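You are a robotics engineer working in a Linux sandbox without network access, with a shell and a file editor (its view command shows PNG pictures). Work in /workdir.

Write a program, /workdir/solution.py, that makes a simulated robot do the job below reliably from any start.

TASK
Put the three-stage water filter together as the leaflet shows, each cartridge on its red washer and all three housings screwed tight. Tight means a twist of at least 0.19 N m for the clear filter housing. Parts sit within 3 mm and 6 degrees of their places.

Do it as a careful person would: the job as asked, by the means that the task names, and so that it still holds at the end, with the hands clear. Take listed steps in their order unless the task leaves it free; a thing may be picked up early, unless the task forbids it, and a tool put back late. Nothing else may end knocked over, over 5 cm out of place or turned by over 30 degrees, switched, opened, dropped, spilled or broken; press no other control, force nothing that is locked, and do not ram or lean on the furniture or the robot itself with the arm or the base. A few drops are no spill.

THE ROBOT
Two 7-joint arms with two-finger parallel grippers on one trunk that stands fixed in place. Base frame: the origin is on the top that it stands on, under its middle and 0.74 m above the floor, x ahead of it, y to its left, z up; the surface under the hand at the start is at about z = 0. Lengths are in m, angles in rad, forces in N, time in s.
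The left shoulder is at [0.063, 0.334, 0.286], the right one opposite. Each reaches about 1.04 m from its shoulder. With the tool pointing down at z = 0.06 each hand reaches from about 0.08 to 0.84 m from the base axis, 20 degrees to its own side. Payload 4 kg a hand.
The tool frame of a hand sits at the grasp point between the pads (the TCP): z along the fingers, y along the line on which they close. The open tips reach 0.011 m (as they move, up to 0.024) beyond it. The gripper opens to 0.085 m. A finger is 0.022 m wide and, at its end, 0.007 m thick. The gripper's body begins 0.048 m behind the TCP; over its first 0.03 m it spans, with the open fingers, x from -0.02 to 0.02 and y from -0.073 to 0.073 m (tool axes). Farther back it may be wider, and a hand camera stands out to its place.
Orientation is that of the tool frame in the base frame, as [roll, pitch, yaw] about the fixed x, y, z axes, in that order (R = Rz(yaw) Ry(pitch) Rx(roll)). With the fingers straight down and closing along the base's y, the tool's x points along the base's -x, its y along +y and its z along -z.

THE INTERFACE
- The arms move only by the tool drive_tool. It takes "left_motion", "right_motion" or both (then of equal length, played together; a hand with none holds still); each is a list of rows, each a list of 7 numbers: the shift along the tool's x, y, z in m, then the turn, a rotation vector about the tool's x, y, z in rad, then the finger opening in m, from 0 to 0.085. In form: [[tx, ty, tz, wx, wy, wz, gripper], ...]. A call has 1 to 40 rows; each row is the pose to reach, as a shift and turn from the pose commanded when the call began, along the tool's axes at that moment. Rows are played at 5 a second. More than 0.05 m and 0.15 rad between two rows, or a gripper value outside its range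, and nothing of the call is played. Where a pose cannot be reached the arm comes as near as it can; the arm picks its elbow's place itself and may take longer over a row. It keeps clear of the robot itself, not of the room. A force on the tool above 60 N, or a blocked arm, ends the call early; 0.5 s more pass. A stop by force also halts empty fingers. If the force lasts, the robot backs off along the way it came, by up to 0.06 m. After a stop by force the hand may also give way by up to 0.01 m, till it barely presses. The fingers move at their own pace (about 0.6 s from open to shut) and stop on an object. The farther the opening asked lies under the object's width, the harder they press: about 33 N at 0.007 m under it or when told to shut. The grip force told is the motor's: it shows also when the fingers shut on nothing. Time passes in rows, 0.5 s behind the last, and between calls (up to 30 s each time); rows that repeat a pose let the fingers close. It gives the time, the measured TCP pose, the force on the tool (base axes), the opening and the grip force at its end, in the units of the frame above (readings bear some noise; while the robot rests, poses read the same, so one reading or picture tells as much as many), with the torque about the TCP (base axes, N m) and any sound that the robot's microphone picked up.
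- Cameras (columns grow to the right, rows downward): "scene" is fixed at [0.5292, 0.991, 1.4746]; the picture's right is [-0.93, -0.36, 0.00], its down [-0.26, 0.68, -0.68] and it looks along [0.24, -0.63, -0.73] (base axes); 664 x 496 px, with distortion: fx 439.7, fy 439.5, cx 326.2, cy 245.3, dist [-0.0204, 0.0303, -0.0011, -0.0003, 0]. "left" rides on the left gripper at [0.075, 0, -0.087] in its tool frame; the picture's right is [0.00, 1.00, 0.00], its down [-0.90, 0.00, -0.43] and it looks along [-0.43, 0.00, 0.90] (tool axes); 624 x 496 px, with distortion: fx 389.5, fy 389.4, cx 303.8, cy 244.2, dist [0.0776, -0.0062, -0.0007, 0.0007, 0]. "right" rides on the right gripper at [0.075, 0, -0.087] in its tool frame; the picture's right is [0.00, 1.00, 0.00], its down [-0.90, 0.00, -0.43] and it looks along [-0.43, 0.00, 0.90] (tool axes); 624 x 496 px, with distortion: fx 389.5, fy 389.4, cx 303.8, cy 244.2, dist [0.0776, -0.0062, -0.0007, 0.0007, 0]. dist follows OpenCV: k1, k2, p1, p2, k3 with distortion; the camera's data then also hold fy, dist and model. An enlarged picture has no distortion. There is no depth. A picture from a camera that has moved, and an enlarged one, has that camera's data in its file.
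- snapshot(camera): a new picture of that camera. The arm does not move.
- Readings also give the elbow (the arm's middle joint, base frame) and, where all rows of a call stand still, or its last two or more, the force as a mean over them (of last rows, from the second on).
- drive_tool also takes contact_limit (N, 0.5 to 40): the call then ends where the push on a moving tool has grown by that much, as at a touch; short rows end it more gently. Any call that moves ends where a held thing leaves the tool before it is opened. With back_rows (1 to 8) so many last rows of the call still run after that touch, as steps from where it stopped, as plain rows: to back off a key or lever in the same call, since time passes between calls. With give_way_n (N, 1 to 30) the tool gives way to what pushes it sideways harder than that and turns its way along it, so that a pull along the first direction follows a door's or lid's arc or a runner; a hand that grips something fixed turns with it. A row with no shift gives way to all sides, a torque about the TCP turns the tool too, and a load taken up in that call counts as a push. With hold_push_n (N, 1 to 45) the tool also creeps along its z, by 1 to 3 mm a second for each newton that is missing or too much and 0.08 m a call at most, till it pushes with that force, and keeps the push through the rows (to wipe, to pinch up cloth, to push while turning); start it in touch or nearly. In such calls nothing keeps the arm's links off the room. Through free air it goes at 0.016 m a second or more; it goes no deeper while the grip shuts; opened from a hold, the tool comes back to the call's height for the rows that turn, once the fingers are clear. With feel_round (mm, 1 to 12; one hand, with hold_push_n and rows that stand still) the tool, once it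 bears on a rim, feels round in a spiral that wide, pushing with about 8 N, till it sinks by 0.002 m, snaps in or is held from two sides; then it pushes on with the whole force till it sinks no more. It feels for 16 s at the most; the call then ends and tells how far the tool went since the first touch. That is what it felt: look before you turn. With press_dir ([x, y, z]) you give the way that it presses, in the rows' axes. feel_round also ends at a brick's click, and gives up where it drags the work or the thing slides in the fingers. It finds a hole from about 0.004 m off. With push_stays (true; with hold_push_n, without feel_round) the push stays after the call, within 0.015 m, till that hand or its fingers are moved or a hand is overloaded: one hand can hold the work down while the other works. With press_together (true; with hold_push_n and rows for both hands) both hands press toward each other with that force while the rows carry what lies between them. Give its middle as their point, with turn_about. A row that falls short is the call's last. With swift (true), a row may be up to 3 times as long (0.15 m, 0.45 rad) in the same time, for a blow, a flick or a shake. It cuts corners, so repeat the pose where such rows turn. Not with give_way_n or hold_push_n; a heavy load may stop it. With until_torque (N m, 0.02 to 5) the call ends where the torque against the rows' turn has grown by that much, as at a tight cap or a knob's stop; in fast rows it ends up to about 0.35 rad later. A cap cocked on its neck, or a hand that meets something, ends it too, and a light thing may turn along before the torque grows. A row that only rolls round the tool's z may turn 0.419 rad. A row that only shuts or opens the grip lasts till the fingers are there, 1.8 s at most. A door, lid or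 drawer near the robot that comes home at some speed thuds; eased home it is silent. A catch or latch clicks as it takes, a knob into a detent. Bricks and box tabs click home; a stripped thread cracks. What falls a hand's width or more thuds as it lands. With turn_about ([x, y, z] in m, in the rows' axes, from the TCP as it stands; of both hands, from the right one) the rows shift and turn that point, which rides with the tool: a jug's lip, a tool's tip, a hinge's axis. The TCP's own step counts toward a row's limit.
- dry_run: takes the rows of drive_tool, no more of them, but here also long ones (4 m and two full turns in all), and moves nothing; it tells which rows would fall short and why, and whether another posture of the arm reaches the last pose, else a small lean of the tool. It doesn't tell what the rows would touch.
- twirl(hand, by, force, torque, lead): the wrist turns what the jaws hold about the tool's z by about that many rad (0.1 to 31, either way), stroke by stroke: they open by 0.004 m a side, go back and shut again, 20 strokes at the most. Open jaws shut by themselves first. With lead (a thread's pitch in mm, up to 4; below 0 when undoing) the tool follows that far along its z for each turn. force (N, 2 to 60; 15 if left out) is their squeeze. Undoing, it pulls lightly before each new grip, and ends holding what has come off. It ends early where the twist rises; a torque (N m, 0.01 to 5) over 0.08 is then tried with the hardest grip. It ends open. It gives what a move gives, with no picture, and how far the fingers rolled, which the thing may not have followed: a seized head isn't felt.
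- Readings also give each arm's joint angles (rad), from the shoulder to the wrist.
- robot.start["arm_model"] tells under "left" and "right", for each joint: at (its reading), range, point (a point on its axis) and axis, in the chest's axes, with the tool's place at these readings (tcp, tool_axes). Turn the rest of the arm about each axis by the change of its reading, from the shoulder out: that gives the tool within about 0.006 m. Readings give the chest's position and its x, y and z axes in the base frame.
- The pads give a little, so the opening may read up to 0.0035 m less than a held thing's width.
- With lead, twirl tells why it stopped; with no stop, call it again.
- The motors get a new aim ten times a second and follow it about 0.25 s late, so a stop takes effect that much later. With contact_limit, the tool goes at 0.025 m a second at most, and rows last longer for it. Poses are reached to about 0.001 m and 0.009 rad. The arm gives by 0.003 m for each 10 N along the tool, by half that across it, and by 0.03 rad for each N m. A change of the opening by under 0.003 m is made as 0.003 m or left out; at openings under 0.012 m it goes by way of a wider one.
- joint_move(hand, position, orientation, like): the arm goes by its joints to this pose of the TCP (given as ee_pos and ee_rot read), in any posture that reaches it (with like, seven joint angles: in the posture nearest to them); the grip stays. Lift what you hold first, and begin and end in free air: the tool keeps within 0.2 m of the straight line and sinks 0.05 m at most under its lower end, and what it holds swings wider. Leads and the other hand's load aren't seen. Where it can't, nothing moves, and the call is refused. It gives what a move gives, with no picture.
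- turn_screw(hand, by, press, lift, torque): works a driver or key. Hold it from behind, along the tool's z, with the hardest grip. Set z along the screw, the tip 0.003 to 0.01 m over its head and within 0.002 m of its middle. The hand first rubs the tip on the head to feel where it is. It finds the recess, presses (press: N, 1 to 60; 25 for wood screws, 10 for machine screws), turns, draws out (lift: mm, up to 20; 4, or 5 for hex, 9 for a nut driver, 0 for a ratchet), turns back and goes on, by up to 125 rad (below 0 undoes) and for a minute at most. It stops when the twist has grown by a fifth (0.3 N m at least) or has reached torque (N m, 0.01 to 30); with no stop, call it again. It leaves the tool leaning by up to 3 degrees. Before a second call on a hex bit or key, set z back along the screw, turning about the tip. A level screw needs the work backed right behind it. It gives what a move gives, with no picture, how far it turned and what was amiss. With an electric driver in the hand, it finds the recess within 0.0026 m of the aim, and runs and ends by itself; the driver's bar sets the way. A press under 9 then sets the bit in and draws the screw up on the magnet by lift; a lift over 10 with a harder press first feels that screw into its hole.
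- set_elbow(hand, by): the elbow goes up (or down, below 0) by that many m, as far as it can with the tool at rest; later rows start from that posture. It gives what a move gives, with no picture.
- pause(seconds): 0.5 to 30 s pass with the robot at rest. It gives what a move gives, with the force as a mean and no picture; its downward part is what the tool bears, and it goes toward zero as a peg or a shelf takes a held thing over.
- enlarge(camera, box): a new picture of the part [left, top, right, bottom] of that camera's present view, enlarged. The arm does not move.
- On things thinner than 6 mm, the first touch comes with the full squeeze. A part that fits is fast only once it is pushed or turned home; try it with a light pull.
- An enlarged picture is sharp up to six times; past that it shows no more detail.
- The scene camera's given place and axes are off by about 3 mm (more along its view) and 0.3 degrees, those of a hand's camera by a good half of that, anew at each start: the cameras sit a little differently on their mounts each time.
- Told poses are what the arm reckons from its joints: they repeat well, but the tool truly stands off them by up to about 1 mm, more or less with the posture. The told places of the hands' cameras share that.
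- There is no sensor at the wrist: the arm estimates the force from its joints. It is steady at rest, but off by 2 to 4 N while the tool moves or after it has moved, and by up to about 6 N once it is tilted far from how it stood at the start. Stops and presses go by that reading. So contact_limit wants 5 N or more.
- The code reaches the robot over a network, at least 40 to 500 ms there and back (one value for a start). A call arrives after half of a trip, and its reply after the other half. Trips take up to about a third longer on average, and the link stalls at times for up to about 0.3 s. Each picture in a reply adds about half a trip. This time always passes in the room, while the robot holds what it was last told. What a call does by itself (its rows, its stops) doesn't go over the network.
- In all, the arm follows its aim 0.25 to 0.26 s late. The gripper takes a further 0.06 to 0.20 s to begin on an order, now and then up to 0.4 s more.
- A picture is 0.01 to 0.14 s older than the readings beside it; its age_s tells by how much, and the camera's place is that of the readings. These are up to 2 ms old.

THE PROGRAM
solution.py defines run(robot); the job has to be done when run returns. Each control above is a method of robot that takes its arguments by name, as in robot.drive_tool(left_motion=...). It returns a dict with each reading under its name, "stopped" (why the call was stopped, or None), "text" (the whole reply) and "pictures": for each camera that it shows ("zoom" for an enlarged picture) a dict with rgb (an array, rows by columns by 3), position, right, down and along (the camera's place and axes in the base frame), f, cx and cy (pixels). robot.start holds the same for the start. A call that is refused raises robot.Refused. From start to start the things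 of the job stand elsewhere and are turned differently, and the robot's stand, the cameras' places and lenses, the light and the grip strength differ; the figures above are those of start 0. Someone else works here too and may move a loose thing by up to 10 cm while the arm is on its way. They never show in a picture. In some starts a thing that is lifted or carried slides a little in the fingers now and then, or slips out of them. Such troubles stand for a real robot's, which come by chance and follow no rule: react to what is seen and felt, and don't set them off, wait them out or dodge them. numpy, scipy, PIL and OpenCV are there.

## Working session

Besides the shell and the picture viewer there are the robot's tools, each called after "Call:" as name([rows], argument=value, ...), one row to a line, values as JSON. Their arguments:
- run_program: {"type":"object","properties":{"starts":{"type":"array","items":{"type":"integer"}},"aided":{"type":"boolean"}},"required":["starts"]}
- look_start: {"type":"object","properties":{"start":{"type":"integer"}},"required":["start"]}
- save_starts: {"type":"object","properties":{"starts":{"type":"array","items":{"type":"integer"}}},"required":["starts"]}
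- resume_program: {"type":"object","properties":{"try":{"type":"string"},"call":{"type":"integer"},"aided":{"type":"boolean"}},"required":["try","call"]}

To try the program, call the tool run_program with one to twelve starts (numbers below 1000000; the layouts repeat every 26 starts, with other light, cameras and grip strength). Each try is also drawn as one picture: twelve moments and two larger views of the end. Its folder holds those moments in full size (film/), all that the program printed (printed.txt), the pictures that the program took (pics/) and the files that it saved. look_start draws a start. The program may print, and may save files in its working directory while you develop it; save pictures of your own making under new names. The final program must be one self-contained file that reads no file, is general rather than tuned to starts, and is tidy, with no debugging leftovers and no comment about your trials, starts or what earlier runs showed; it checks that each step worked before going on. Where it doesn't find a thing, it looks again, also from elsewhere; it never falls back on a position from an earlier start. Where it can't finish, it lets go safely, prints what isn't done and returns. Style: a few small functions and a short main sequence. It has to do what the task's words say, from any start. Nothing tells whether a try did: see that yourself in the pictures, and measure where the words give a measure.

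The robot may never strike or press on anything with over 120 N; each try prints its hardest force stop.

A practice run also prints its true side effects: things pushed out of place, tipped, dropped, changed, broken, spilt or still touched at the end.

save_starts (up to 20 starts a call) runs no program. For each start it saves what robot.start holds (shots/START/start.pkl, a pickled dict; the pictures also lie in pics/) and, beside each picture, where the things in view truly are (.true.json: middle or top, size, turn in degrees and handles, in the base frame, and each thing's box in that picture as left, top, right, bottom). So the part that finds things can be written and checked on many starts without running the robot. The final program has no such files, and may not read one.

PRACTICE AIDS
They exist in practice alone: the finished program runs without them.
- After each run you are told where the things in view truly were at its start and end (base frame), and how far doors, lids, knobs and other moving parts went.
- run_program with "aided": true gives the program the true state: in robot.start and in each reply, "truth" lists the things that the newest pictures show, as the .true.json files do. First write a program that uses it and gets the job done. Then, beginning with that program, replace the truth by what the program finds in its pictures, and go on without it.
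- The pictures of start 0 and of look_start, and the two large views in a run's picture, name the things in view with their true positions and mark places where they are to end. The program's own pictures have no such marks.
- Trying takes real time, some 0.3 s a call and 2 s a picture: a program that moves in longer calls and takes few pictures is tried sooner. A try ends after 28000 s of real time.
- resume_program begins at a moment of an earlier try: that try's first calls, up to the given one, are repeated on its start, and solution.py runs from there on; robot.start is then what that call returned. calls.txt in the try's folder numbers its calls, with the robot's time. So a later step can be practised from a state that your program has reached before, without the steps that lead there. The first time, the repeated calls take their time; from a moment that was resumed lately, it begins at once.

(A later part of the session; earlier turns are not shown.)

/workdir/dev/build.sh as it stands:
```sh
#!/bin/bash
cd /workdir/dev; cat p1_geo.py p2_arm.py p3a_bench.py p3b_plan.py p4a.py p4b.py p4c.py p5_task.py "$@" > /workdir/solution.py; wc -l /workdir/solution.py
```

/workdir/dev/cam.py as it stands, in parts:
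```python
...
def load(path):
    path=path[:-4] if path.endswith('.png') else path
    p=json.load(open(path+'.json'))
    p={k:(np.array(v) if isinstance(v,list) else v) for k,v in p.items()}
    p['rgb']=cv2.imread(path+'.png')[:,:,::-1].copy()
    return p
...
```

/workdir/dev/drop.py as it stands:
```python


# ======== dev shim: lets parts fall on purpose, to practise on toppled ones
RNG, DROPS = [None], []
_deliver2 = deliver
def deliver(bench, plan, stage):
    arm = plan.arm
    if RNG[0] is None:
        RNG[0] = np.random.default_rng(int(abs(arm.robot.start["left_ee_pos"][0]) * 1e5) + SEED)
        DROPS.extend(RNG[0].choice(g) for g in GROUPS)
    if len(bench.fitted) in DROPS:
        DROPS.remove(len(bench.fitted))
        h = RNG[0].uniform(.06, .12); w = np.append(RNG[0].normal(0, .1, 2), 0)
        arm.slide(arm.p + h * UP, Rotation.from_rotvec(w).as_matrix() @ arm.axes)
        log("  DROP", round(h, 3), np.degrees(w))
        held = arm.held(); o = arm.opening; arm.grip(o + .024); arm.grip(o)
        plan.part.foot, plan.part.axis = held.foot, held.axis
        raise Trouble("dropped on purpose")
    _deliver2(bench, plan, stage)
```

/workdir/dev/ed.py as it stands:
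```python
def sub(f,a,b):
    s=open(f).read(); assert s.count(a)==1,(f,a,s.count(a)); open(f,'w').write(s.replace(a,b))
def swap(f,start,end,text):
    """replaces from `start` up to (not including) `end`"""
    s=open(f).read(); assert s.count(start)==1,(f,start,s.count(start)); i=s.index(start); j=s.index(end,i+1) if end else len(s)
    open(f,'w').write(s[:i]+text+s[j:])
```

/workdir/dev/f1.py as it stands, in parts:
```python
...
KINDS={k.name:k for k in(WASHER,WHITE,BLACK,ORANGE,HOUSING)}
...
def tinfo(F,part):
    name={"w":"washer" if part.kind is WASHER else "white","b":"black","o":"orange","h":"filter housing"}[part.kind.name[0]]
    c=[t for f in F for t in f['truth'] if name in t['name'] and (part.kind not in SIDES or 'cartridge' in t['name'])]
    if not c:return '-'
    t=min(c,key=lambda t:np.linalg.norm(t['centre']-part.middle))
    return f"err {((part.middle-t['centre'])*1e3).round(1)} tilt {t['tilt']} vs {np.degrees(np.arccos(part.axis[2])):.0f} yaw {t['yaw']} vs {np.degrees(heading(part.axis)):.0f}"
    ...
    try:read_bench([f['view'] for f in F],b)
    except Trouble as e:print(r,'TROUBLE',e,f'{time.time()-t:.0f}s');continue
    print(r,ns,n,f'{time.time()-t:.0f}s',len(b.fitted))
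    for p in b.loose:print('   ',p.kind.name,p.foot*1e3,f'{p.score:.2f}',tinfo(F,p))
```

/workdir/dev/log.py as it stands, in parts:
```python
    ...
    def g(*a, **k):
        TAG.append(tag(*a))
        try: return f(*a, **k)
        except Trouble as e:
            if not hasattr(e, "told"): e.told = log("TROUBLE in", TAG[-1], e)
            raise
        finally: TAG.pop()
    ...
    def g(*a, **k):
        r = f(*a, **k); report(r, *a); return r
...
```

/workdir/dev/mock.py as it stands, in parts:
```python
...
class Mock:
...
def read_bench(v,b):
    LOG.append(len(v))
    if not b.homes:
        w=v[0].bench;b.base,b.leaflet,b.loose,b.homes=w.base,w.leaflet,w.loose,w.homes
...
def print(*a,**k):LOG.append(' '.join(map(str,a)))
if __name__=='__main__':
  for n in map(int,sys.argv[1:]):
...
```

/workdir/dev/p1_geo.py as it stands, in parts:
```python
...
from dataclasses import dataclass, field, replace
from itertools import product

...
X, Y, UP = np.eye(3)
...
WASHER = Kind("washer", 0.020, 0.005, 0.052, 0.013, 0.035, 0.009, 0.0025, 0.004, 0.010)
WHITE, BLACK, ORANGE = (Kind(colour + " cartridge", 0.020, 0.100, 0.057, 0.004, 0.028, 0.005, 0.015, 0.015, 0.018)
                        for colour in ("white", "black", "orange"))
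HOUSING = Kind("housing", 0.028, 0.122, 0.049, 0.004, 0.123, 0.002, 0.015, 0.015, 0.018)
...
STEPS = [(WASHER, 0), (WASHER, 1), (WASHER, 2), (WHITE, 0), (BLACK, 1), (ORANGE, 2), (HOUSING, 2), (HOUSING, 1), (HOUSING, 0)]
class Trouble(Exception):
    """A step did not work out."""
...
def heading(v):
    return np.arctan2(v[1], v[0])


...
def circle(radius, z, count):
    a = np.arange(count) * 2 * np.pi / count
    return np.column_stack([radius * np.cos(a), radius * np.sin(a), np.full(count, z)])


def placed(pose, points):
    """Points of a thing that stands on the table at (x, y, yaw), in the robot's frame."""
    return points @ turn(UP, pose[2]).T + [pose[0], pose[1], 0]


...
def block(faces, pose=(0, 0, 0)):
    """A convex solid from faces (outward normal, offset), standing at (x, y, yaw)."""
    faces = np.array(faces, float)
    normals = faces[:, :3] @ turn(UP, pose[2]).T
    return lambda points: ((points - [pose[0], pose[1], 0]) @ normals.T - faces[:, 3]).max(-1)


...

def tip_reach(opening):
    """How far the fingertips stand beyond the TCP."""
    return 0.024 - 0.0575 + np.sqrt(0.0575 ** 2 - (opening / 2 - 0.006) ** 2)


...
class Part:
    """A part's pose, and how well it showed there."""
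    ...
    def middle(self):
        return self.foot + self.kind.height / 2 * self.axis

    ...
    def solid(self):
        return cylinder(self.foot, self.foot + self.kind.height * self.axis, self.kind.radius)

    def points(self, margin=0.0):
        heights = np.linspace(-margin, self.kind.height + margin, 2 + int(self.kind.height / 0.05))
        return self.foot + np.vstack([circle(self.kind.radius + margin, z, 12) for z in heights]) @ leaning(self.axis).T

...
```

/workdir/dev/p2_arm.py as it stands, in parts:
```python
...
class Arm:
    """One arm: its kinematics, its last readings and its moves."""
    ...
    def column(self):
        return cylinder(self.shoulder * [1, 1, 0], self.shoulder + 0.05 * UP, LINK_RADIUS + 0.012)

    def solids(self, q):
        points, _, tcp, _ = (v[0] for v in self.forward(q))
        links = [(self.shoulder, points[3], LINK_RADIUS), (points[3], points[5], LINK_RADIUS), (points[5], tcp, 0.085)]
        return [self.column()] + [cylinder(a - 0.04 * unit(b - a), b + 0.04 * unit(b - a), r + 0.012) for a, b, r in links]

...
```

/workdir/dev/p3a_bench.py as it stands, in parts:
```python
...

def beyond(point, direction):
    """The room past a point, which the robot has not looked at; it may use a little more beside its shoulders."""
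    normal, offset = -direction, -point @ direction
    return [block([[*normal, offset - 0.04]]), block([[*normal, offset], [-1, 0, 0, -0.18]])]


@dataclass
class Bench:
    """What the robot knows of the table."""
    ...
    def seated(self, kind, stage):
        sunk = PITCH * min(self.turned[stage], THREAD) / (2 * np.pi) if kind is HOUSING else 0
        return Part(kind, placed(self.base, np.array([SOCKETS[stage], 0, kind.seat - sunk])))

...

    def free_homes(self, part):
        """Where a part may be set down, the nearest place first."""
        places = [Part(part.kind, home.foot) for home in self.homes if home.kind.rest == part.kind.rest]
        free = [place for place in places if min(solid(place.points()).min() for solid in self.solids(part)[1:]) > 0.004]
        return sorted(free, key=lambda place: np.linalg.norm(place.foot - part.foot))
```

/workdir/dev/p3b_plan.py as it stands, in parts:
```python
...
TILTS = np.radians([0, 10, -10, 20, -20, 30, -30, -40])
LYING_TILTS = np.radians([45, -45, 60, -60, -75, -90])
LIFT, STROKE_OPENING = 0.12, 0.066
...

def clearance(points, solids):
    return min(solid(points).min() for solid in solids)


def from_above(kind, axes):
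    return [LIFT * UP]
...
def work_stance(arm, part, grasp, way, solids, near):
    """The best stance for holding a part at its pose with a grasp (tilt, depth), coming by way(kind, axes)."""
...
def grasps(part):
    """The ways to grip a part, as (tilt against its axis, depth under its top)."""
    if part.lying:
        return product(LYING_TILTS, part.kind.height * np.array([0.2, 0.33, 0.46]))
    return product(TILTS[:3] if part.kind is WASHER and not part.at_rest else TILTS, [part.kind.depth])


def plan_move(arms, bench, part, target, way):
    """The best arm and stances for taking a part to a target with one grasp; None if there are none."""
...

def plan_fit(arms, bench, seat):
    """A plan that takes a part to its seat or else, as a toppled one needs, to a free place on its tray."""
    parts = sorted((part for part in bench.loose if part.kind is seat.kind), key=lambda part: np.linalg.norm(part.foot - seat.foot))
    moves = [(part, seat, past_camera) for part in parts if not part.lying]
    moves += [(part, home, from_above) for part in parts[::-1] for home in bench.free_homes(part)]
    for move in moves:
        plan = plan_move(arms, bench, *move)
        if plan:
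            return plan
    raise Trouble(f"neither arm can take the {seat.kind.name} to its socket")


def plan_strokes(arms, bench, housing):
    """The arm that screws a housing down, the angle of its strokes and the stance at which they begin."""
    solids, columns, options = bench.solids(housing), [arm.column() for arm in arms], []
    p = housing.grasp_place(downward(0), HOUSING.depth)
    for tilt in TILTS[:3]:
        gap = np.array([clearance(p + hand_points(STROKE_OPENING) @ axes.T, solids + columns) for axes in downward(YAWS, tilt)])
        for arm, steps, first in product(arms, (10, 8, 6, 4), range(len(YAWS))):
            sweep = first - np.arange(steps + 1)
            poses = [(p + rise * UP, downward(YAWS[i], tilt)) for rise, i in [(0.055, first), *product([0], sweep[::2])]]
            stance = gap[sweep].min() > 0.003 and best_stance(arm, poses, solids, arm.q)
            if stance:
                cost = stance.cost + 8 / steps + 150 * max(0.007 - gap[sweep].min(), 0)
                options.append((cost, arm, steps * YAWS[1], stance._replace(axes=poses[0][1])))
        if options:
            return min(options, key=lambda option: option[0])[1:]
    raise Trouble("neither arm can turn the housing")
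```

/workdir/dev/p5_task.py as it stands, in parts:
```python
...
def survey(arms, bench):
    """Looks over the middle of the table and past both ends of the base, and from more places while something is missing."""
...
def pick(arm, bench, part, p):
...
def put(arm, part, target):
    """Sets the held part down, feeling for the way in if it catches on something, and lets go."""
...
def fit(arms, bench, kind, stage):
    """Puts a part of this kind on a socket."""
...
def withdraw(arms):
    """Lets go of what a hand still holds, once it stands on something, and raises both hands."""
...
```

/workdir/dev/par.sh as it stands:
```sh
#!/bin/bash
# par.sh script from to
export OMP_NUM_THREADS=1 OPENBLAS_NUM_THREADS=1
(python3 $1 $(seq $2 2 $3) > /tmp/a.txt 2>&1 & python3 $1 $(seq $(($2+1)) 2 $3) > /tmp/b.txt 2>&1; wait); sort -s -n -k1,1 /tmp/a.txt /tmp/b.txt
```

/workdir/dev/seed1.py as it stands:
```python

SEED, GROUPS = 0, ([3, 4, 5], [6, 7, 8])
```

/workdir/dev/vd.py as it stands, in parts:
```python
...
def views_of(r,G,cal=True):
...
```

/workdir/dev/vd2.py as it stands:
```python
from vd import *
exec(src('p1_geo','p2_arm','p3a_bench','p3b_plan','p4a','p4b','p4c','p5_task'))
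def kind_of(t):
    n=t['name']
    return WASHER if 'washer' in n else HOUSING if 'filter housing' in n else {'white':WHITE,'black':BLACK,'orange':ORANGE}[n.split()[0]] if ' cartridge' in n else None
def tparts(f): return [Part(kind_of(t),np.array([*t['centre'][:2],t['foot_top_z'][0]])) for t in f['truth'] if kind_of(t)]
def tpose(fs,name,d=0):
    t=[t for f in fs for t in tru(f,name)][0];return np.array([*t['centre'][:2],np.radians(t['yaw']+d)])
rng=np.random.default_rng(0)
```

```bash
cd /workdir/dev && cat > f2.py <<'E'
from f1 import *
import os
for n in map(int,sys.argv[1:]):
    r=f'023_start{n}';A=views_of(r,globals());fn=f'/tmp/b{n}.pkl'
    if not os.path.exists(fn):
        b=Bench();read_bench([f['view'] for f in A[:12]],b);pickle.dump((b.base,b.leaflet,[(p.kind.name,p.foot) for p in b.loose]),open(fn,'wb'))
    base,leaf,L=pickle.load(open(fn,'rb'));L=[Part(KINDS[a],c) for a,c in L];k=5 if n==23 else 4
    b=Bench(base,leaf,L[k:],[replace(p) for p in L],fitted=STEPS[:k]);b.loose[0].foot=b.loose[0].foot+.09*UP
    F=A[-8:];t=time.time()
    try:read_bench([f['view'] for f in F],b)
    except Trouble as e:print(n,'TROUBLE',e,f'{time.time()-t:.0f}s');continue
    print(n,f'{time.time()-t:.0f}s')
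    for p in b.loose:print(n,'   ',p.kind.name,p.foot*1e3,f'{p.score:.2f}',tinfo(F,p))
    pickle.dump(dict(base=b.base,leaflet=b.leaflet,loose=[(p.kind.name,p.foot,p.axis) for p in b.loose],homes=[(p.kind.name,p.foot,p.axis) for p in b.homes],fitted=k),open(f'/tmp/c{n}.pkl','wb'))
E
./par.sh f2.py 22 25
```

```text
22 15s
22     orange cartridge [246.91 188.76   4.  ] 0.96 err [-0.1 -0.2  0. ] tilt 0 vs 0 yaw -90.0 vs 0
22     housing [ 287.45 -508.37    4.  ] 0.85 err [0.5 0.6 0. ] tilt 0 vs 0 yaw -77.0 vs 0
22     housing [ 213.6  -587.08    4.  ] 0.75 err [0.6 2.9 0. ] tilt 0 vs 0 yaw -77.0 vs 0
22     housing [ 186.81 -468.66    4.  ] 0.81 err [1.8 0.3 0. ] tilt 0 vs 0 yaw -77.0 vs 0
22     black cartridge [233.77  79.82  23.36] 0.54 err [-0.2  1.7  1. ] tilt 90 vs 89 yaw -156.0 vs 114
23 14s
23     housing [ 135.24 -556.06    4.  ] 0.76 err [0.2 0.9 0. ] tilt 0 vs 0 yaw -90.0 vs 0
23     housing [ 134.25 -432.57    4.  ] 0.85 err [-0.7  0.4  0. ] tilt 0 vs 0 yaw -90.0 vs 0
23     housing [ 224.92 -494.56    4.  ] 0.87 err [-0.1  0.4  0. ] tilt 0 vs 0 yaw -90.0 vs 0
23     orange cartridge [223.74 293.76  18.47] 0.75 err [-0.3  0.2 -0.4] tilt 90 vs 90 yaw 67.0 vs 157
24 18s
24     orange cartridge [224.48 184.96   4.  ] 0.90 err [-0.5 -0.   0. ] tilt 0 vs 0 yaw -90.0 vs 0
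24     housing [ 174.13 -567.23    4.  ] 0.67 err [3.1 0.8 0. ] tilt 0 vs 0 yaw -102.0 vs 0
24     housing [ 198.66 -447.1     4.  ] 0.79 err [ 2.7 -1.1  0. ] tilt 0 vs 0 yaw -102.0 vs 0
24     housing [ 274.25 -525.75    4.  ] 0.90 err [2.3 0.3 0. ] tilt 0 vs 0 yaw -102.0 vs 0
24     black cartridge [319.19  61.39  18.09] 0.73 err [-1.4 -0.7 -1.6] tilt 90 vs 91 yaw 11.0 vs -79
25 16s
25     orange cartridge [282.97 193.23   4.  ] 0.90 err [-0.   0.2  0. ] tilt 0 vs 0 yaw -90.0 vs 0
25     housing [ 173.59 -583.01    4.  ] 0.78 err [ 0.6 -0.   0. ] tilt 0 vs 0 yaw -92.0 vs 0
25     housing [ 177.99 -458.46    4.  ] 0.85 err [-0.   0.5  0. ] tilt 0 vs 0 yaw -92.0 vs 0
25     housing [ 265.99 -523.54    4.  ] 0.87 err [-0.   0.5  0. ] tilt 0 vs 0 yaw -92.0 vs 0
25     black cartridge [289.49  77.65  25.08] 0.68 err [0.2 0.7 1.5] tilt 90 vs 91 yaw 164.0 vs 74
```

```bash
cd /workdir/dev && cat > f3.py <<'E'
from mock import *
import mock
from builtins import print
KINDS={k.name:k for k in(WASHER,WHITE,BLACK,ORANGE,HOUSING)}
for n in map(int,sys.argv[1:]):
    d=pickle.load(open(f'/tmp/c{n}.pkl','rb'))
    for k in('loose','homes'):d[k]=[Part(KINDS[a],b,c) for a,b,c in d[k]]
    k=d['fitted'];d['fitted']=STEPS[:k];b=Bench(**d)
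    m=Mock(n);arms=[Arm(m,'left'),Arm(m,'right')];arms[0].other,arms[1].other=arms[::-1];withdraw(arms);survey(arms,b)
    t=time.time()
    try:
        pl=plan_fit(arms,b,b.seated(*STEPS[k]))
        print(n,pl.arm.side,pl.part.foot,'->',pl.target.foot,'pick z',pl.pick.axes[:,2],'put z',pl.put.axes[:,2],'cost',pl.pick.cost,pl.put.cost,f'{time.time()-t:.0f}s')
        fit(arms,b,*STEPS[k]);print(n,'fitted',m.warn[:2])
    except Trouble as e:print(n,e,f'{time.time()-t:.0f}s')
E
./par.sh f3.py 22 25
```

```text
22 neither arm can take the black cartridge to its socket 0s
23 neither arm can take the orange cartridge to its socket 0s
24 left [0.319 0.061 0.018] -> [0.224 0.045 0.004] pick z [-0.051  0.267 -0.962] put z [-0.837 -0.483 -0.259] cost 1.5898347295935955 0.8593887434111889 0s
24 fitted []
25 right [0.289 0.078 0.025] -> [0.285 0.052 0.004] pick z [-0.074 -0.26  -0.963] put z [ 0.837 -0.483 -0.259] cost 1.5719151569186718 1.6562093574258707 0s
25 fitted []
```

```bash
cd /workdir/dev && cat > f4.py <<'E'
from mock import *
import mock
from builtins import print
def cases(n,count=8):
    rng=np.random.default_rng(n);m=Mock(n);arms=[Arm(m,'left'),Arm(m,'right')];arms[0].other,arms[1].other=arms[::-1];b0=Bench();withdraw(arms);survey(arms,b0)
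    for c in range(count):
        k=[3,4,5,6,7,8,6,8][c%8];b=replace(b0,loose=[replace(p) for p in b0.loose],fitted=[],turned=[20.,20.,20.])
        for kind,st in STEPS[:k+1]:
            seat=b.seated(kind,st);p=min((p for p in b.loose if p.kind is kind),key=lambda p:np.linalg.norm(p.foot-seat.foot))
            if len(b.fitted)<k:b.loose.remove(p);b.fitted.append((kind,st))
        home=p.foot.copy()
        while True:
            a=rng.uniform(0,2*np.pi);p.axis=np.array([np.cos(a),np.sin(a),0]);p.foot=np.append(home[:2]+rng.normal(0,.035,2)+.015*p.axis[:2],kind.radius+.002)
            S=b.solids(p)[1:]+[x.column() for x in arms];del S[5:9]
            if clearance(np.vstack([p.points(),p.middle]),S)>0.001:break
        yield m,arms,b,p,seat,k
if __name__=='__main__':
  for n in map(int,sys.argv[1:]):
    for m,arms,b,p,seat,k in cases(n):
        b.loose=[q for q in b.loose];t=time.time();ok=None
        for h in b.free_homes(p):
            ok=plan_move(arms,b,p,h,from_above)
            if ok:break
        G=list(grasps(p))
        picks={(a.side[0],round(np.degrees(g[0]))) for g in G for a in arms if work_stance(a,p,g,from_above,b.solids(p),a.q)} if not ok else ''
        puts={(a.side[0],round(np.degrees(g[0]))) for g in G[::3] for a in arms for h in b.free_homes(p) if work_stance(a,h,g,from_above,b.solids(p),a.q)} if not ok else ''
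        print(n,k,p.kind.name[:2],'OK' if ok else 'NO',p.middle[:2],round(np.degrees(heading(p.axis))),sorted(picks),sorted(puts),flush=True)
E
./par.sh f4.py 0 25 > /tmp/f4.txt; grep -c OK /tmp/f4.txt; grep -c NO /tmp/f4.txt; grep NO /tmp/f4.txt | tr -d "'(), " | cut -c1-150 | head -90
```

```text
142
66
05orNO[0.639-0.462]-51[][l-90l-75l-60l-45l45l60r-90r-75r-60r-45r45r60]
17hoNO[0.227-0.462]119[][l-90l-75l-60l-45l45l60r-90r-75r-60r-45r45r60]
18hoNO[0.118-0.574]163[][l-90l-75l-60l-45l45l60r-90r-75r-60r-45r45r60]
16hoNO[0.179-0.487]-14[][l-90l-75l-60l-45l45l60r-90r-75r-60r-45r45r60]
18hoNO[0.184-0.503]100[][l-90l-75l-60l-45l45l60r-90r-75r-60r-45r45r60]
24blNO[0.3050.113]68[l-90r-90][l-90l-75l-60l-45l45l60r-90r-75r-60r-45r45r60]
26hoNO[0.136-0.444]-176[][l-90l-75l-60l-45l45l60r-90r-75r-60r-45r45r60]
26hoNO[0.155-0.501]-174[][l-90l-75l-60l-45l45l60r-90r-75r-60r-45r45r60]
28hoNO[0.117-0.483]158[][l-90l-75l-60l-45l45l60r-90r-75r-60r-45r45r60]
36hoNO[0.071-0.454]155[][l-90l-75l-60l-45l45l60r-90r-75r-60r-45r45r60]
43whNO[0.1160.206]133[][l-90l-75l-60l-45l45l60r-75r-60r-45r45r60]
46hoNO[0.055-0.422]179[][l-90l-75l-60l-45l45l60r-90r-75r-60r-45r45r60]
46hoNO[0.135-0.425]-150[][l-90l-75l-60l-45l45l60r-90r-75r-60r-45r45r60]
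56hoNO[0.084-0.126]-116[][l-90l-75l-60l-45l45l60r-60r-45r45]
58hoNO[0.061-0.23]-177[][l-90l-75l-60l-45l45l60r-90r-75r-60r-45r45r60]
63whNO[0.1350.156]135[r-90][l-90l-75l-60l-45l45l60r-75r-60r-45r45r60]
66hoNO[0.194-0.494]-77[][l-90l-75l-60l-45l45l60r-90r-75r-60r-45r45r60]
73whNO[0.3880.479]2[l-90l-75l-60l60][r-75r-60r-45r45r60]
74blNO[0.2220.45]168[][l-90l-75l-60l-45l45l60r-90r-75r-60r-45r45r60]
76hoNO[0.051-0.094]-161[][l-90l-75l-60l-45l45l60r-90r-75r-60r-45r45r60]
76hoNO[0.264-0.007]33[][l-90l-75l-60l-45l45l60r-90r-75r-60r-45r45r60]
86hoNO[0.274-0.406]67[][l-90l-75l-60l-45l45l60r-90r-75r-60r-45r45r60]
87hoNO[0.197-0.447]152[][l-90l-75l-60l-45l45l60r-90r-75r-60r-45r45r60]
88hoNO[0.042-0.473]142[][l-90l-75l-60l-45l45l60r-90r-75r-60r-45r45r60]
94blNO[0.319-0.016]-50[][l-90l-75l-60l-45l45l60r-90r-75r-60r-45r45r60]
96hoNO[0.15-0.472]-78[][l-90l-75l-60l-45l45l60r-90r-75r-60r-45r45r60]
97hoNO[0.275-0.455]108[][l-90l-75l-60l-45l45l60r-90r-75r-60r-45r45r60]
98hoNO[0.061-0.579]133[][l-90l-75l-60l-45l45l60r-90r-75r-60r-45r45r60]
106hoNO[0.148-0.449]165[][l-90l-75l-60l-45l45l60r-90r-75r-60r-45r45r60]
108hoNO[0.117-0.562]134[][l-90l-75l-60l-45l45l60r-90r-75r-60r-45r45r60]
116hoNO[0.091-0.511]-121[][l-90l-75l-60l-45l45l60r-90r-75r-60r-45r45r60]
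116hoNO[0.052-0.443]168[][l-90l-75l-60l-45l45l60r-90r-75r-60r-45r45r60]
136hoNO[0.249-0.385]30[][l-90l-75l-60l-45l45l60r-90r-75r-60r-45r45r60]
137hoNO[0.246-0.467]-166[][l-90l-75l-60l-45l45l60r-90r-75r-60r-45r45r60]
136hoNO[0.099-0.541]-96[][l-90l-75l-60l-45l45l60r-90r-75r-60r-45r45r60]
143whNO[0.2540.109]-50[][l-90l-75l-60l-45l45l60r-75r-60r-45r45r60]
146hoNO[0.103-0.479]-119[][l-90l-75l-60l-45l45l60r-90r-75r-60r-45r45r60]
146hoNO[0.116-0.461]-96[][l-90l-75l-60l-45l45l60r-90r-75r-60r-45r45r60]
148hoNO[0.134-0.479]61[][l-90l-75l-60l-45l45l60r-90r-75r-60r-45r45r60]
157hoNO[0.258-0.536]-168[][l-90l-75l-60l-45l45l60r-90r-75r-60r-45r45r60]
156hoNO[0.165-0.436]150[][l-90l-75l-60l-45l45l60r-90r-75r-60r-45r45r60]
167hoNO[0.176-0.454]108[][l-90l-75l-60l-45l45l60r-90r-75r-60r-45r45r60]
166hoNO[0.139-0.464]149[][l-90l-75l-60l-45l45l60r-90r-75r-60r-45r45r60]
176hoNO[0.124-0.482]-123[][l-90l-75l-60l-45l45l60r-90r-75r-60r-45r45r60]
178hoNO[0.17-0.513]100[][l-90l-75l-60l-45l45l60r-90r-75r-60r-45r45r60]
183whNO[0.1710.566]144[l-90l-75l-60l-45l45l60][r-75r-60r-45r45r60]
186hoNO[0.106-0.104]-135[][l-90l-75l-60l-45l45l60r-90r-75r-60r-45r45r60]
186hoNO[0.053-0.173]-108[][l-90l-75l-60l-45l45l60r-90r-75r-60r-45r45r60]
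193whNO[0.3480.485]22[l-90l60][l-45l45r-75r-60r-45r45r60]
195orNO[0.190.687]147[][l-90l-75l-60l-45l45l60r-75r-60r-45r45r60]
197hoNO[0.231-0.217]-127[][l-90l-75l-60l-45l45l60r-90r-75r-60r-45r45r60]
203whNO[0.290.233]101[r-90][l-75l-60l-45l45l60r-75r-60r-45r45r60]
207hoNO[0.23-0.498]107[][l-90l-75l-60l-45l45l60r-90r-75r-60r-45r45r60]
213whNO[0.3050.526]32[l-90l-75l-60l-45l45l60][r-75r-60r-45r45r60]
216hoNO[0.1560.018]-3[][l-90l-75l-60l-45l45l60r-75r-60r-45r45r60]
227hoNO[0.203-0.508]-147[][l-90l-75l-60l-45l45l60r-90r-75r-60r-45r45r60]
226hoNO[0.081-0.451]151[][l-90l-75l-60l-45l45l60r-90r-75r-60r-45r45r60]
234blNO[0.2660.136]73[][l-90l-75l-60l-45l45l60r-90r-75r-60r-45r45r60]
236hoNO[0.082-0.508]-124[][l-90l-75l-60l-45l45l60r-90r-75r-60r-45r45r60]
238hoNO[0.179-0.508]91[][l-90l-75l-60l-45l45l60r-90r-75r-60r-45r45r60]
243whNO[0.2060.131]119[][l-90l-75l-60l-45l45l60r-75r-60r-45r45r60]
246hoNO[0.143-0.48]158[][l-90l-75l-60l-45l45l60r-90r-75r-60r-45r45r60]
253whNO[0.3190.157]58[][l-75l-60l-45l45l60r-90r-75r-60r-45r45r60]
254blNO[0.2420.131]132[][l-90l-75l-60l-45l45l60r-90r-75r-60r-45r45r60]
257hoNO[0.233-0.45]100[][l-90l-75l-60l-45l45l60r-90r-75r-60r-45r45r60]
256hoNO[0.222-0.413]26[][l-90l-75l-60l-45l45l60r-90r-75r-60r-45r45r60]
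```

```bash
cd /workdir/dev && python3 - <<'E'
import pickle,numpy as np
L=pickle.load(open('layouts.pkl','rb'))
for t in L[1]:print(t['name'],np.round(t['centre'],3),t.get('size'),t['yaw'])
for n in range(26):
    g=lambda k:[t for t in L[n] if k in t['name']][0]
    print(n,*[f"{k[:4]} {np.round(g(k)['centre'][:2],2)} {g(k)['yaw']:.0f}" for k in('base','white sed','housing tray','leaflet')])
E
```

```text
water filter base [ 0.23  -0.198  0.106] [0.32, 0.11, 0.211] -93.0
red sealing washer [0.132 0.185 0.016] [0.04, 0.038, 0.005] -90.0
red sealing washer [0.132 0.045 0.016] [0.04, 0.038, 0.005] -90.0
white sediment cartridge [0.225 0.115 0.054] [0.04, 0.038, 0.1] -90.0
black carbon cartridge [0.225 0.045 0.054] [0.04, 0.038, 0.1] -90.0
orange resin cartridge [0.225 0.185 0.054] [0.04, 0.038, 0.1] -90.0
clear filter housing [ 0.27  -0.512  0.065] [0.056, 0.055, 0.122] -82.0
clear filter housing [ 0.19  -0.586  0.065] [0.056, 0.055, 0.122] -82.0
water filter leaflet [ 0.491 -0.27   0.133] [0.42, 0.193, 0.265] -94.0
housing tray [ 0.225 -0.518  0.007] [0.22, 0.2, 0.014] -82.0
red sealing washer [0.132 0.115 0.016] [0.04, 0.038, 0.005] -90.0Traceback (most recent call last):
  File "<stdin>", line 3, in <module>
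KeyError: 'yaw'
```

View /workdir/runs/023_start22/film.png

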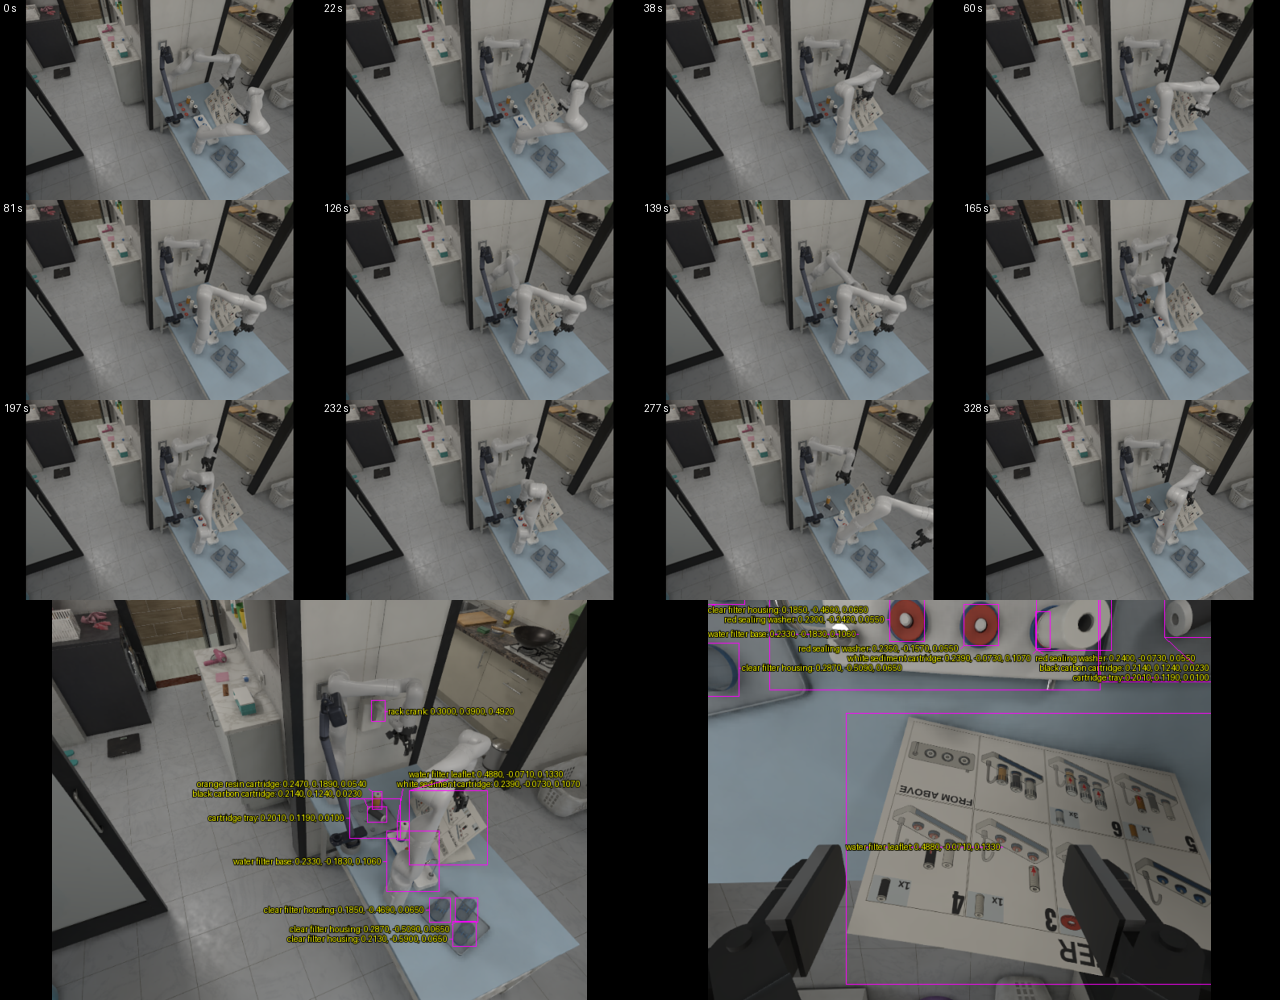

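```bash
cd /workdir/dev && cat > /tmp/e.py <<'E'
import sys; sys.path.insert(0,'/workdir/dev')
from ed import *
swap('p3a_bench.py','    def free_homes',None,'''    def has_room(self, part, place):
        return clearance(np.vstack([place.points(), place.middle]), self.solids(part)[1:]) > 0.004

    def free_places(self, part):
        """Where a part may be stood: on its tray or on the table behind the trays, the nearest place first."""
        behind = placed([0, 0, self.base[2]], 0.2 * Y)
        behind *= np.sign(behind[:2] @ (self.leaflet - self.base)[:2])
        feet = [home.foot for home in self.homes if home.kind.rest == part.kind.rest]
        feet += [home.foot * [1, 1, 0] + behind for home in self.homes if WASHER not in (home.kind, part.kind)]
        places = [place for place in (Part(part.kind, foot) for foot in feet) if self.has_room(part, place)]
        return sorted(places, key=lambda place: np.linalg.norm(place.foot - part.foot))
''')
sub('p3b_plan.py','''def clearance(points, solids):
    return min(solid(points).min() for solid in solids)


''','')
sub('p1_geo.py','def tip_reach(','''def clearance(points, solids):
    return min(solid(points).min() for solid in solids)


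def tip_reach(''')
sub('p3b_plan.py','[45, -45, 60, -60, -75, -90]','[45, -45, 60, -60, -75, -90, 90, 120, -120, 135, -135]')
sub('p3b_plan.py','[0.2, 0.33, 0.46]','[0.2, 0.33, 0.46, 0.62, 0.8]')
swap('p3b_plan.py','def plan_fit','def plan_strokes','''def detours(arms, bench, part):
    """Moves, as (part, target), that make a part easier to take: stand it up, lay it another way, or clear away a neighbour."""
    places = bench.free_places(part)
    yield from product([part], places)
    for place, axis in product(places if part.lying else [], circle(1, 0, 8)):
        laid = Part(part.kind, place.foot + part.kind.radius * UP - part.kind.height / 2 * axis, axis)
        if bench.has_room(part, laid) and plan_move(arms, bench, laid, place, from_above):
            yield part, laid
    for other in sorted(bench.loose, key=lambda other: clearance(other.points(), [part.solid()])):
        if other is not part and np.linalg.norm(other.middle - part.middle) < 0.15:
            yield from ((other, place) for place in bench.free_places(other) if np.linalg.norm(place.middle - part.middle) > 0.15)


def plan_fit(arms, bench, seat):
    """A plan that takes a part to its seat or else, as a toppled one needs, a step nearer to that."""
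    parts = sorted((part for part in bench.loose if part.kind is seat.kind), key=lambda part: np.linalg.norm(part.foot - seat.foot))
    plans = chain((plan_move(arms, bench, part, seat, past_camera) for part in parts if not part.lying),
                  (plan_move(arms, bench, *move, from_above) for part in parts for move in detours(arms, bench, part)))
    for plan in filter(None, plans):
        return plan
    raise Trouble(f"neither arm can take the {seat.kind.name} to its socket")


''')
sub('p1_geo.py','import product','import chain, product')
E
python3 /tmp/e.py; cat > f5.py <<'E'
from f4 import *
for n in map(int,sys.argv[1:]):
    for m,arms,b,p,seat,k in cases(n):
        t=time.time();seq=[];info=(p.middle[:2],round(np.degrees(heading(p.axis))));b.loose=[q for q in b.loose if q is p or q.kind is not HOUSING or p.kind is not HOUSING]
        try:
            for i in range(6):
                pl=plan_fit(arms,b,seat)
                seq.append('fit' if pl.target is seat else 'other' if pl.part is not p else 'lay' if pl.target.lying else 'stand' if pl.target.at_rest else 'spare')
                if pl.target is seat:break
                pl.part.foot,pl.part.axis=pl.target.foot,pl.target.axis
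        except Trouble:seq.append('NO')
        print(n,k,p.kind.name[:2],'-'.join(seq),*info,f'{time.time()-t:.0f}s',flush=True)
E
time ./par.sh f5.py 0 25 > /tmp/f5.txt; awk '{print $4}' /tmp/f5.txt | sort | uniq -c; grep -v "fit " /tmp/f5.txt
```

```text
      5 NO
      2 lay-spare-fit
     24 lay-stand-fit
      8 spare-fit
    169 stand-fit
4 6 ho NO [ 0.055 -0.422] 179 50s
4 6 ho NO [ 0.135 -0.425] -150 48s
5 8 ho NO [ 0.061 -0.23 ] -177 48s
7 6 ho NO [ 0.051 -0.094] -161 52s
13 6 ho NO [ 0.249 -0.385] 30 46s
real	5m7.911s
user	9m21.581s
sys	0m0.288s
```

```bash
cd /workdir/dev && cat > /tmp/e.py <<'E'
import sys; sys.path.insert(0,'/workdir/dev')
from ed import *
swap('p3a_bench.py','    def has_room',None,'''    def has_room(self, part):
        return clearance(np.vstack([part.points(), part.middle]), self.solids()[1:]) > 0.004

    def free_places(self, kind):
        """Where a part may be stood: on its tray, or on the table behind the trays."""
        behind = placed([0, 0, self.base[2]], 0.2 * Y)
        behind *= np.sign(behind[:2] @ (self.leaflet - self.base)[:2])
        feet = [home.foot for home in self.homes if home.kind.rest == kind.rest]
        feet += [home.foot * [1, 1, 0] + behind for home in self.homes if WASHER not in (home.kind, kind)]
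        return [Part(kind, foot) for foot in feet if self.has_room(Part(kind, foot))]
''')
swap('p3b_plan.py','def detours','def plan_strokes','''def stopovers(arms, bench, part, seat):
    """Poses from which a part gets to its seat: standing at a free place, or else lying there so that it can be stood up."""
    bench = replace(bench, loose=[other for other in bench.loose if other is not part])
    places = [place for place in bench.free_places(part.kind) if plan_move(arms, bench, place, seat, past_camera)]
    places.sort(key=lambda place: np.linalg.norm(place.foot - part.foot))
    yield from places
    for place, axis in product(places if part.lying else [], circle(1, 0, 8)):
        laid = Part(part.kind, place.foot + part.kind.radius * UP - part.kind.height / 2 * axis, axis)
        if bench.has_room(laid) and plan_move(arms, bench, laid, place, from_above):
            yield laid


def plan_fit(arms, bench, seat):
    """A plan that takes a part to its seat or else, as a toppled one needs, a step nearer to that."""
    parts = sorted((part for part in bench.loose if part.kind is seat.kind), key=lambda part: np.linalg.norm(part.foot - seat.foot))
    direct = ((part, seat, past_camera) for part in parts if not part.lying)
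    indirect = ((part, stopover, from_above) for part in parts for stopover in stopovers(arms, bench, part, seat))
    for move in chain(direct, indirect):
        plan = plan_move(arms, bench, *move)
        if plan:
            return plan
    raise Trouble(f"neither arm can take the {seat.kind.name} to its socket")


''')
E
python3 /tmp/e.py; ./par.sh f3.py 22 25; ./build.sh log.py drop.py seed1.py
```

```text
22 right [0.234 0.08  0.023] -> [0.246 0.049 0.004] pick z [ 0.099 -0.226 -0.969] put z [ 0.837 -0.483 -0.259] cost 0.6858185274796806 2.071697667767616 3s
22 fitted []
23 neither arm can take the orange cartridge to its socket 54s
24 left [0.319 0.061 0.018] -> [0.224 0.045 0.004] pick z [-0.135  0.704 -0.697] put z [-0.612 -0.354 -0.707] cost 1.893117632118252 0.7307237758277234 5s
24 fitted []
25 right [0.289 0.078 0.025] -> [0.285 0.052 0.004] pick z [-0.074 -0.26  -0.963] put z [ 0.837 -0.483 -0.259] cost 1.2312130120367306 1.6832201427873923 3s
25 fitted []
1192 /workdir/solution.py
```

```bash
cd /workdir/dev && cat > /tmp/e.py <<'E'
import sys; sys.path.insert(0,'/workdir/dev')
from ed import *
swap('p3a_bench.py','def beyond','@dataclass','''def beyond(point, direction):
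    """The room past a point, which the robot has not looked at; it may use a little more low down and beside its shoulders."""
    normal, offset = -direction, -point @ direction
    return [block([[*normal, offset - 0.04]]), block([[*normal, offset], [-1, 0, 0, -0.18], [0, 0, -1, -0.28]])]


''')
E
python3 /tmp/e.py; python3 f3.py 23; ./build.sh log.py drop.py seed1.py
```

```text
23 right [0.224 0.294 0.018] -> [0.175 0.185 0.024] pick z [-0.462  0.195 -0.865] put z [ 0.5   -0.    -0.866] cost 1.2726107882575 1.1558421275904247 9s
23 fitted []
1192 /workdir/solution.py
```

Call:
run_program(starts=[22,23,24,25], aided=true)

```text
start 22: the program ran to its end; ended at 1108 s after 420 calls; force stops 0; side effects: none; picture: runs/024_start22/film.png
truly, at the start (base frame, m): water filter base middle [0.233, -0.183, 0.106], turned -93.0 degrees; red sealing washer middle [0.154, 0.19, 0.016], turned -90.0 degrees; red sealing washer middle [0.153, 0.12, 0.016], turned -90.0 degrees; red sealing washer middle [0.153, 0.05, 0.016], turned -90.0 degrees; white sediment cartridge middle [0.246, 0.119, 0.054], turned -90.0 degrees; black carbon cartridge middle [0.246, 0.049, 0.054], turned -90.0 degrees; orange resin cartridge middle [0.247, 0.189, 0.054], turned -90.0 degrees; clear filter housing middle [0.185, -0.469, 0.065], turned -77.0 degrees; clear filter housing middle [0.287, -0.509, 0.065], turned -77.0 degrees; clear filter housing middle [0.213, -0.59, 0.065], turned -77.0 degrees; water filter leaflet middle [0.488, -0.071, 0.133], turned -103.0 degrees; housing tray middle [0.243, -0.519, 0.007], turned -77.0 degrees
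truly, at the end (base frame, m): water filter base middle [0.233, -0.183, 0.106], turned -93.0 degrees; red sealing washer middle [0.235, -0.158, 0.055], turned 168.0 degrees; red sealing washer middle [0.241, -0.074, 0.055], turned -90.0 degrees; white sediment cartridge middle [0.24, -0.074, 0.107], turned -166.0 degrees; black carbon cartridge middle [0.206, 0.123, 0.023], turned -155.0 degrees; orange resin cartridge middle [0.247, 0.189, 0.054], turned -90.0 degrees; clear filter housing middle [0.185, -0.469, 0.065], turned -77.0 degrees; clear filter housing middle [0.287, -0.509, 0.065], turned -77.0 degrees; clear filter housing middle [0.213, -0.59, 0.065], turned -77.0 degrees; rack crank middle [0.3, 0.39, 0.492], turned to 0.0 degrees (shut 0.0, open 1080.0); cartridge tray middle [0.201, 0.119, 0.01], turned -90.0 degrees; water filter leaflet middle [0.488, -0.071, 0.133], turned -103.0 degrees
truly, parts that move: rack crank turns from 0 (shut) to 1080 (open) degrees: 0 at the start, 0 to 0 on the way, 0 at the end
2  0.9]
1104 TROUBLE in ('peek', 'black cartridge', None) the right arm was stopped on its way (refused: it found no way there; nothing moved)
Giving up: the right arm was stopped on its way (refused: it found no way there; nothing moved). Not done: fitting the black cartridge of stage 2, fitting the orange cartridge of stage 3, fitting the housing of stage 3, fitting the housing of stage 2, fitting the housing of stage 1, tightening stage 1, tightening stage 2, tightening stage 3.
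1108 LOW {}

start 23: the program ran to its end; ended at 1104 s after 584 calls; force stops 0; side effects: none; picture: runs/024_start23/film.png
truly, at the start (base frame, m): water filter base middle [0.199, -0.18, 0.106], turned -90.0 degrees; red sealing washer middle [0.132, 0.185, 0.016], turned -90.0 degrees; red sealing washer middle [0.132, 0.115, 0.016], turned -90.0 degrees; white sediment cartridge middle [0.225, 0.115, 0.054], turned -90.0 degrees; black carbon cartridge middle [0.225, 0.045, 0.054], turned -90.0 degrees; orange resin cartridge middle [0.225, 0.185, 0.054], turned -90.0 degrees; clear filter housing middle [0.135, -0.433, 0.065], turned -90.0 degrees; clear filter housing middle [0.225, -0.495, 0.065], turned -90.0 degrees; clear filter housing middle [0.135, -0.557, 0.065], turned -90.0 degrees; water filter leaflet middle [0.5, -0.284, 0.133], turned -87.0 degrees; housing tray middle [0.18, -0.495, 0.007], turned -90.0 degrees; rack crank middle [0.3, 0.39, 0.492], turned to 0.0 degrees (shut 0.0, open 1080.0)
truly, at the end (base frame, m): water filter base middle [0.199, -0.179, 0.106], turned -89.0 degrees; red sealing washer middle [0.2, -0.238, 0.055], turned 73.0 degrees; red sealing washer middle [0.199, -0.154, 0.055], turned 164.0 degrees; red sealing washer middle [0.198, -0.069, 0.055], turned -165.0 degrees; white sediment cartridge middle [0.198, -0.069, 0.107], turned -89.0 degrees; black carbon cartridge middle [0.199, -0.154, 0.107], turned -75.0 degrees; orange resin cartridge middle [0.2, -0.239, 0.107], turned 50.0 degrees; clear filter housing middle [0.2, -0.239, 0.101], turned 32.0 degrees; clear filter housing middle [0.199, -0.154, 0.101], turned -1.0 degrees; clear filter housing middle [0.198, -0.069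, 0.101], turned -160.0 degrees; rack crank middle [0.3, 0.39, 0.492], turned to 0.0 degrees (shut 0.0, open 1080.0); cartridge tray middle [0.177, 0.11, 0.01], turned -91.0 degrees; water filter leaflet middle [0.5, -0.284, 0.133], turned -87.0 degrees
truly, parts that move: rack crank turns from 0 (shut) to 1080 (open) degrees: 0 at the start, 0 to 0 on the way, 0 at the end

1026   lower short 3.0 [-2.5 -2.8  2.5]
1028    check housing 0.86 moved [-0.6  0.   0. ] err [ 0.4 -0.4  0. ]
1028   strokes right 150 tilt 0
1032    screw housing 0.71 moved [-0.4  0.2  0. ] err [-0.  -0.2  0. ]
1032    screw white cartridge 0.73 moved [1. 0. 0.] err [-0.1 -0.2  0. ]
1035   lower short -0.4 [-0.8 -1.   1.5]
1102   screwed 18.86 /-15 /-18 /-9 /-10 /-13 /-6 /-13 /7 o-17 o-19 o-20 o-18 8 1 6 8 21 26
1102   height 43.61 0.43 [ 0.9 -0.2  3.6]
The filter is assembled.
1104 LOW {}

start 24: the program ran to its end; ended at 1563 s after 784 calls; force stops 0; side effects: none; picture: runs/024_start24/film.png
truly, at the start (base frame, m): water filter base middle [0.193, -0.172, 0.106], turned -91.0 degrees; red sealing washer middle [0.132, 0.115, 0.016], turned -90.0 degrees; white sediment cartridge middle [0.225, 0.115, 0.054], turned -90.0 degrees; black carbon cartridge middle [0.225, 0.045, 0.054], turned -90.0 degrees; orange resin cartridge middle [0.225, 0.185, 0.054], turned -90.0 degrees; clear filter housing middle [0.196, -0.446, 0.065], turned -102.0 degrees; clear filter housing middle [0.272, -0.526, 0.065], turned -102.0 degrees; clear filter housing middle [0.171, -0.568, 0.065], turned -102.0 degrees; water filter leaflet middle [0.487, -0.194, 0.133], turned -88.0 degrees; housing tray middle [0.228, -0.516, 0.007], turned -102.0 degrees; rack crank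 middle [0.3, 0.39, 0.492], turned to 0.0 degrees (shut 0.0, open 1080.0)
truly, at the end (base frame, m): water filter base middle [0.193, -0.172, 0.106], turned -91.0 degrees; red sealing washer middle [0.192, -0.232, 0.055], turned 69.0 degrees; red sealing washer middle [0.195, -0.063, 0.055], turned -165.0 degrees; white sediment cartridge middle [0.194, -0.063, 0.107], turned -90.0 degrees; black carbon cartridge middle [0.193, -0.148, 0.107], turned -8.0 degrees; orange resin cartridge middle [0.192, -0.233, 0.107], turned 32.0 degrees; clear filter housing middle [0.185, -0.468, 0.032], turned -22.0 degrees; clear filter housing middle [0.192, -0.232, 0.101], turned -21.0 degrees; clear filter housing middle [0.193, -0.147, 0.101], turned 16.0 degrees; rack crank middle [0.3, 0.39, 0.492], turned to 0.0 degrees (shut 0.0, open 1080.0); housing tray middle [0.245, -0.511, 0.007], turned -103.0 degrees
truly, parts that move: rack crank turns from 0 (shut) to 1080 (open) degrees: 0 at the start, 0 to 0 on the way, 0 at the end
d [-1.  -2.7  6.2] err [-1.6 -3.6  1.5] tilt 87 vs 87.5
1557   lower short 2.0 [-0.4  1.7  9.3]
1560 TROUBLE in ('peek', 'housing', None) the right arm was stopped on its way (refused: it found no way there; nothing moved)
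Giving up: the right arm was stopped on its way (refused: it found no way there; nothing moved). Not done: fitting the housing of stage 1, tightening stage 1.
1562 LOW {('left', 'start', 3): -41, ('left', 'survey', 3): -40, ('right', "('check', 'black cartridge', 1)", 2): 5}

start 25: the program ran to its end; ended at 1242 s after 602 calls; force stops 0; side effects: none; picture: runs/024_start25/film.png
truly, at the start (base frame, m): water filter base middle [0.2, -0.192, 0.106], turned -91.0 degrees; red sealing washer middle [0.193, 0.192, 0.016], turned -90.0 degrees; red sealing washer middle [0.192, 0.122, 0.016], turned -90.0 degrees; red sealing washer middle [0.192, 0.052, 0.016], turned -90.0 degrees; white sediment cartridge middle [0.285, 0.121, 0.054], turned -90.0 degrees; black carbon cartridge middle [0.285, 0.051, 0.054], turned -90.0 degrees; orange resin cartridge middle [0.286, 0.191, 0.054], turned -90.0 degrees; clear filter housing middle [0.266, -0.524, 0.065], turned -92.0 degrees; clear filter housing middle [0.173, -0.583, 0.065], turned -92.0 degrees; water filter leaflet middle [0.484, -0.303, 0.133], turned -92.0 degrees; housing tray middle [0.221, -0.523, 0.007], turned -92.0 degrees; cartridge tray middle [0.24, 0.122, 0.01], turned -90.0 degrees
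truly, at the end (base frame, m): water filter base middle [0.201, -0.192, 0.106], turned -91.0 degrees; red sealing washer middle [0.2, -0.251, 0.055], turned 73.0 degrees; red sealing washer middle [0.201, -0.167, 0.055], turned -166.0 degrees; red sealing washer middle [0.204, -0.082, 0.055], turned -90.0 degrees; white sediment cartridge middle [0.203, -0.082, 0.107], turned -90.0 degrees; black carbon cartridge middle [0.202, -0.167, 0.107], turned 167.0 degrees; orange resin cartridge middle [0.201, -0.252, 0.107], turned 16.0 degrees; clear filter housing middle [0.2, -0.252, 0.101], turned 11.0 degrees; clear filter housing middle [0.202, -0.167, 0.101], turned -3.0 degrees; clear filter housing middle [0.203, -0.082, 0.101], turned 25.0 degrees; cartridge tray middle [0.24, 0.122, 0.01], turned -90.0 degrees; water filter leaflet middle [0.484, -0.303, 0.133], turned -92.0 degrees; housing tray middle [0.221, -0.523, 0.007], turned -92.0 degrees
0.7  0. ]
1141   lower short -0.0 [-1.3 -1.6  0.5]
1144    check housing 0.75 moved [0.2 0.9 0. ] err [0.2 0.6 0. ]
1144   strokes left 150 tilt 0
1157    screw housing 0.69 moved [ 0.2 -0.9  0. ] err [ 0.4 -0.3  0. ]
1157    screw white cartridge 0.73 moved [-0.4 -0.7  0. ] err [ 0.  -0.9  0. ]
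1162   lower short -0.3 [1.3 0.5 1.1]
1238   screwed 18.9 /-1 /-5 /-1 /3 /1 /-4 /-4 /19 o3 o8 o0 o12 26 18 36 38 38 74 128
1238   height 44.09 0.39 [-2.  -0.9  4.1]
The filter is assembled.
1242 LOW {}
```

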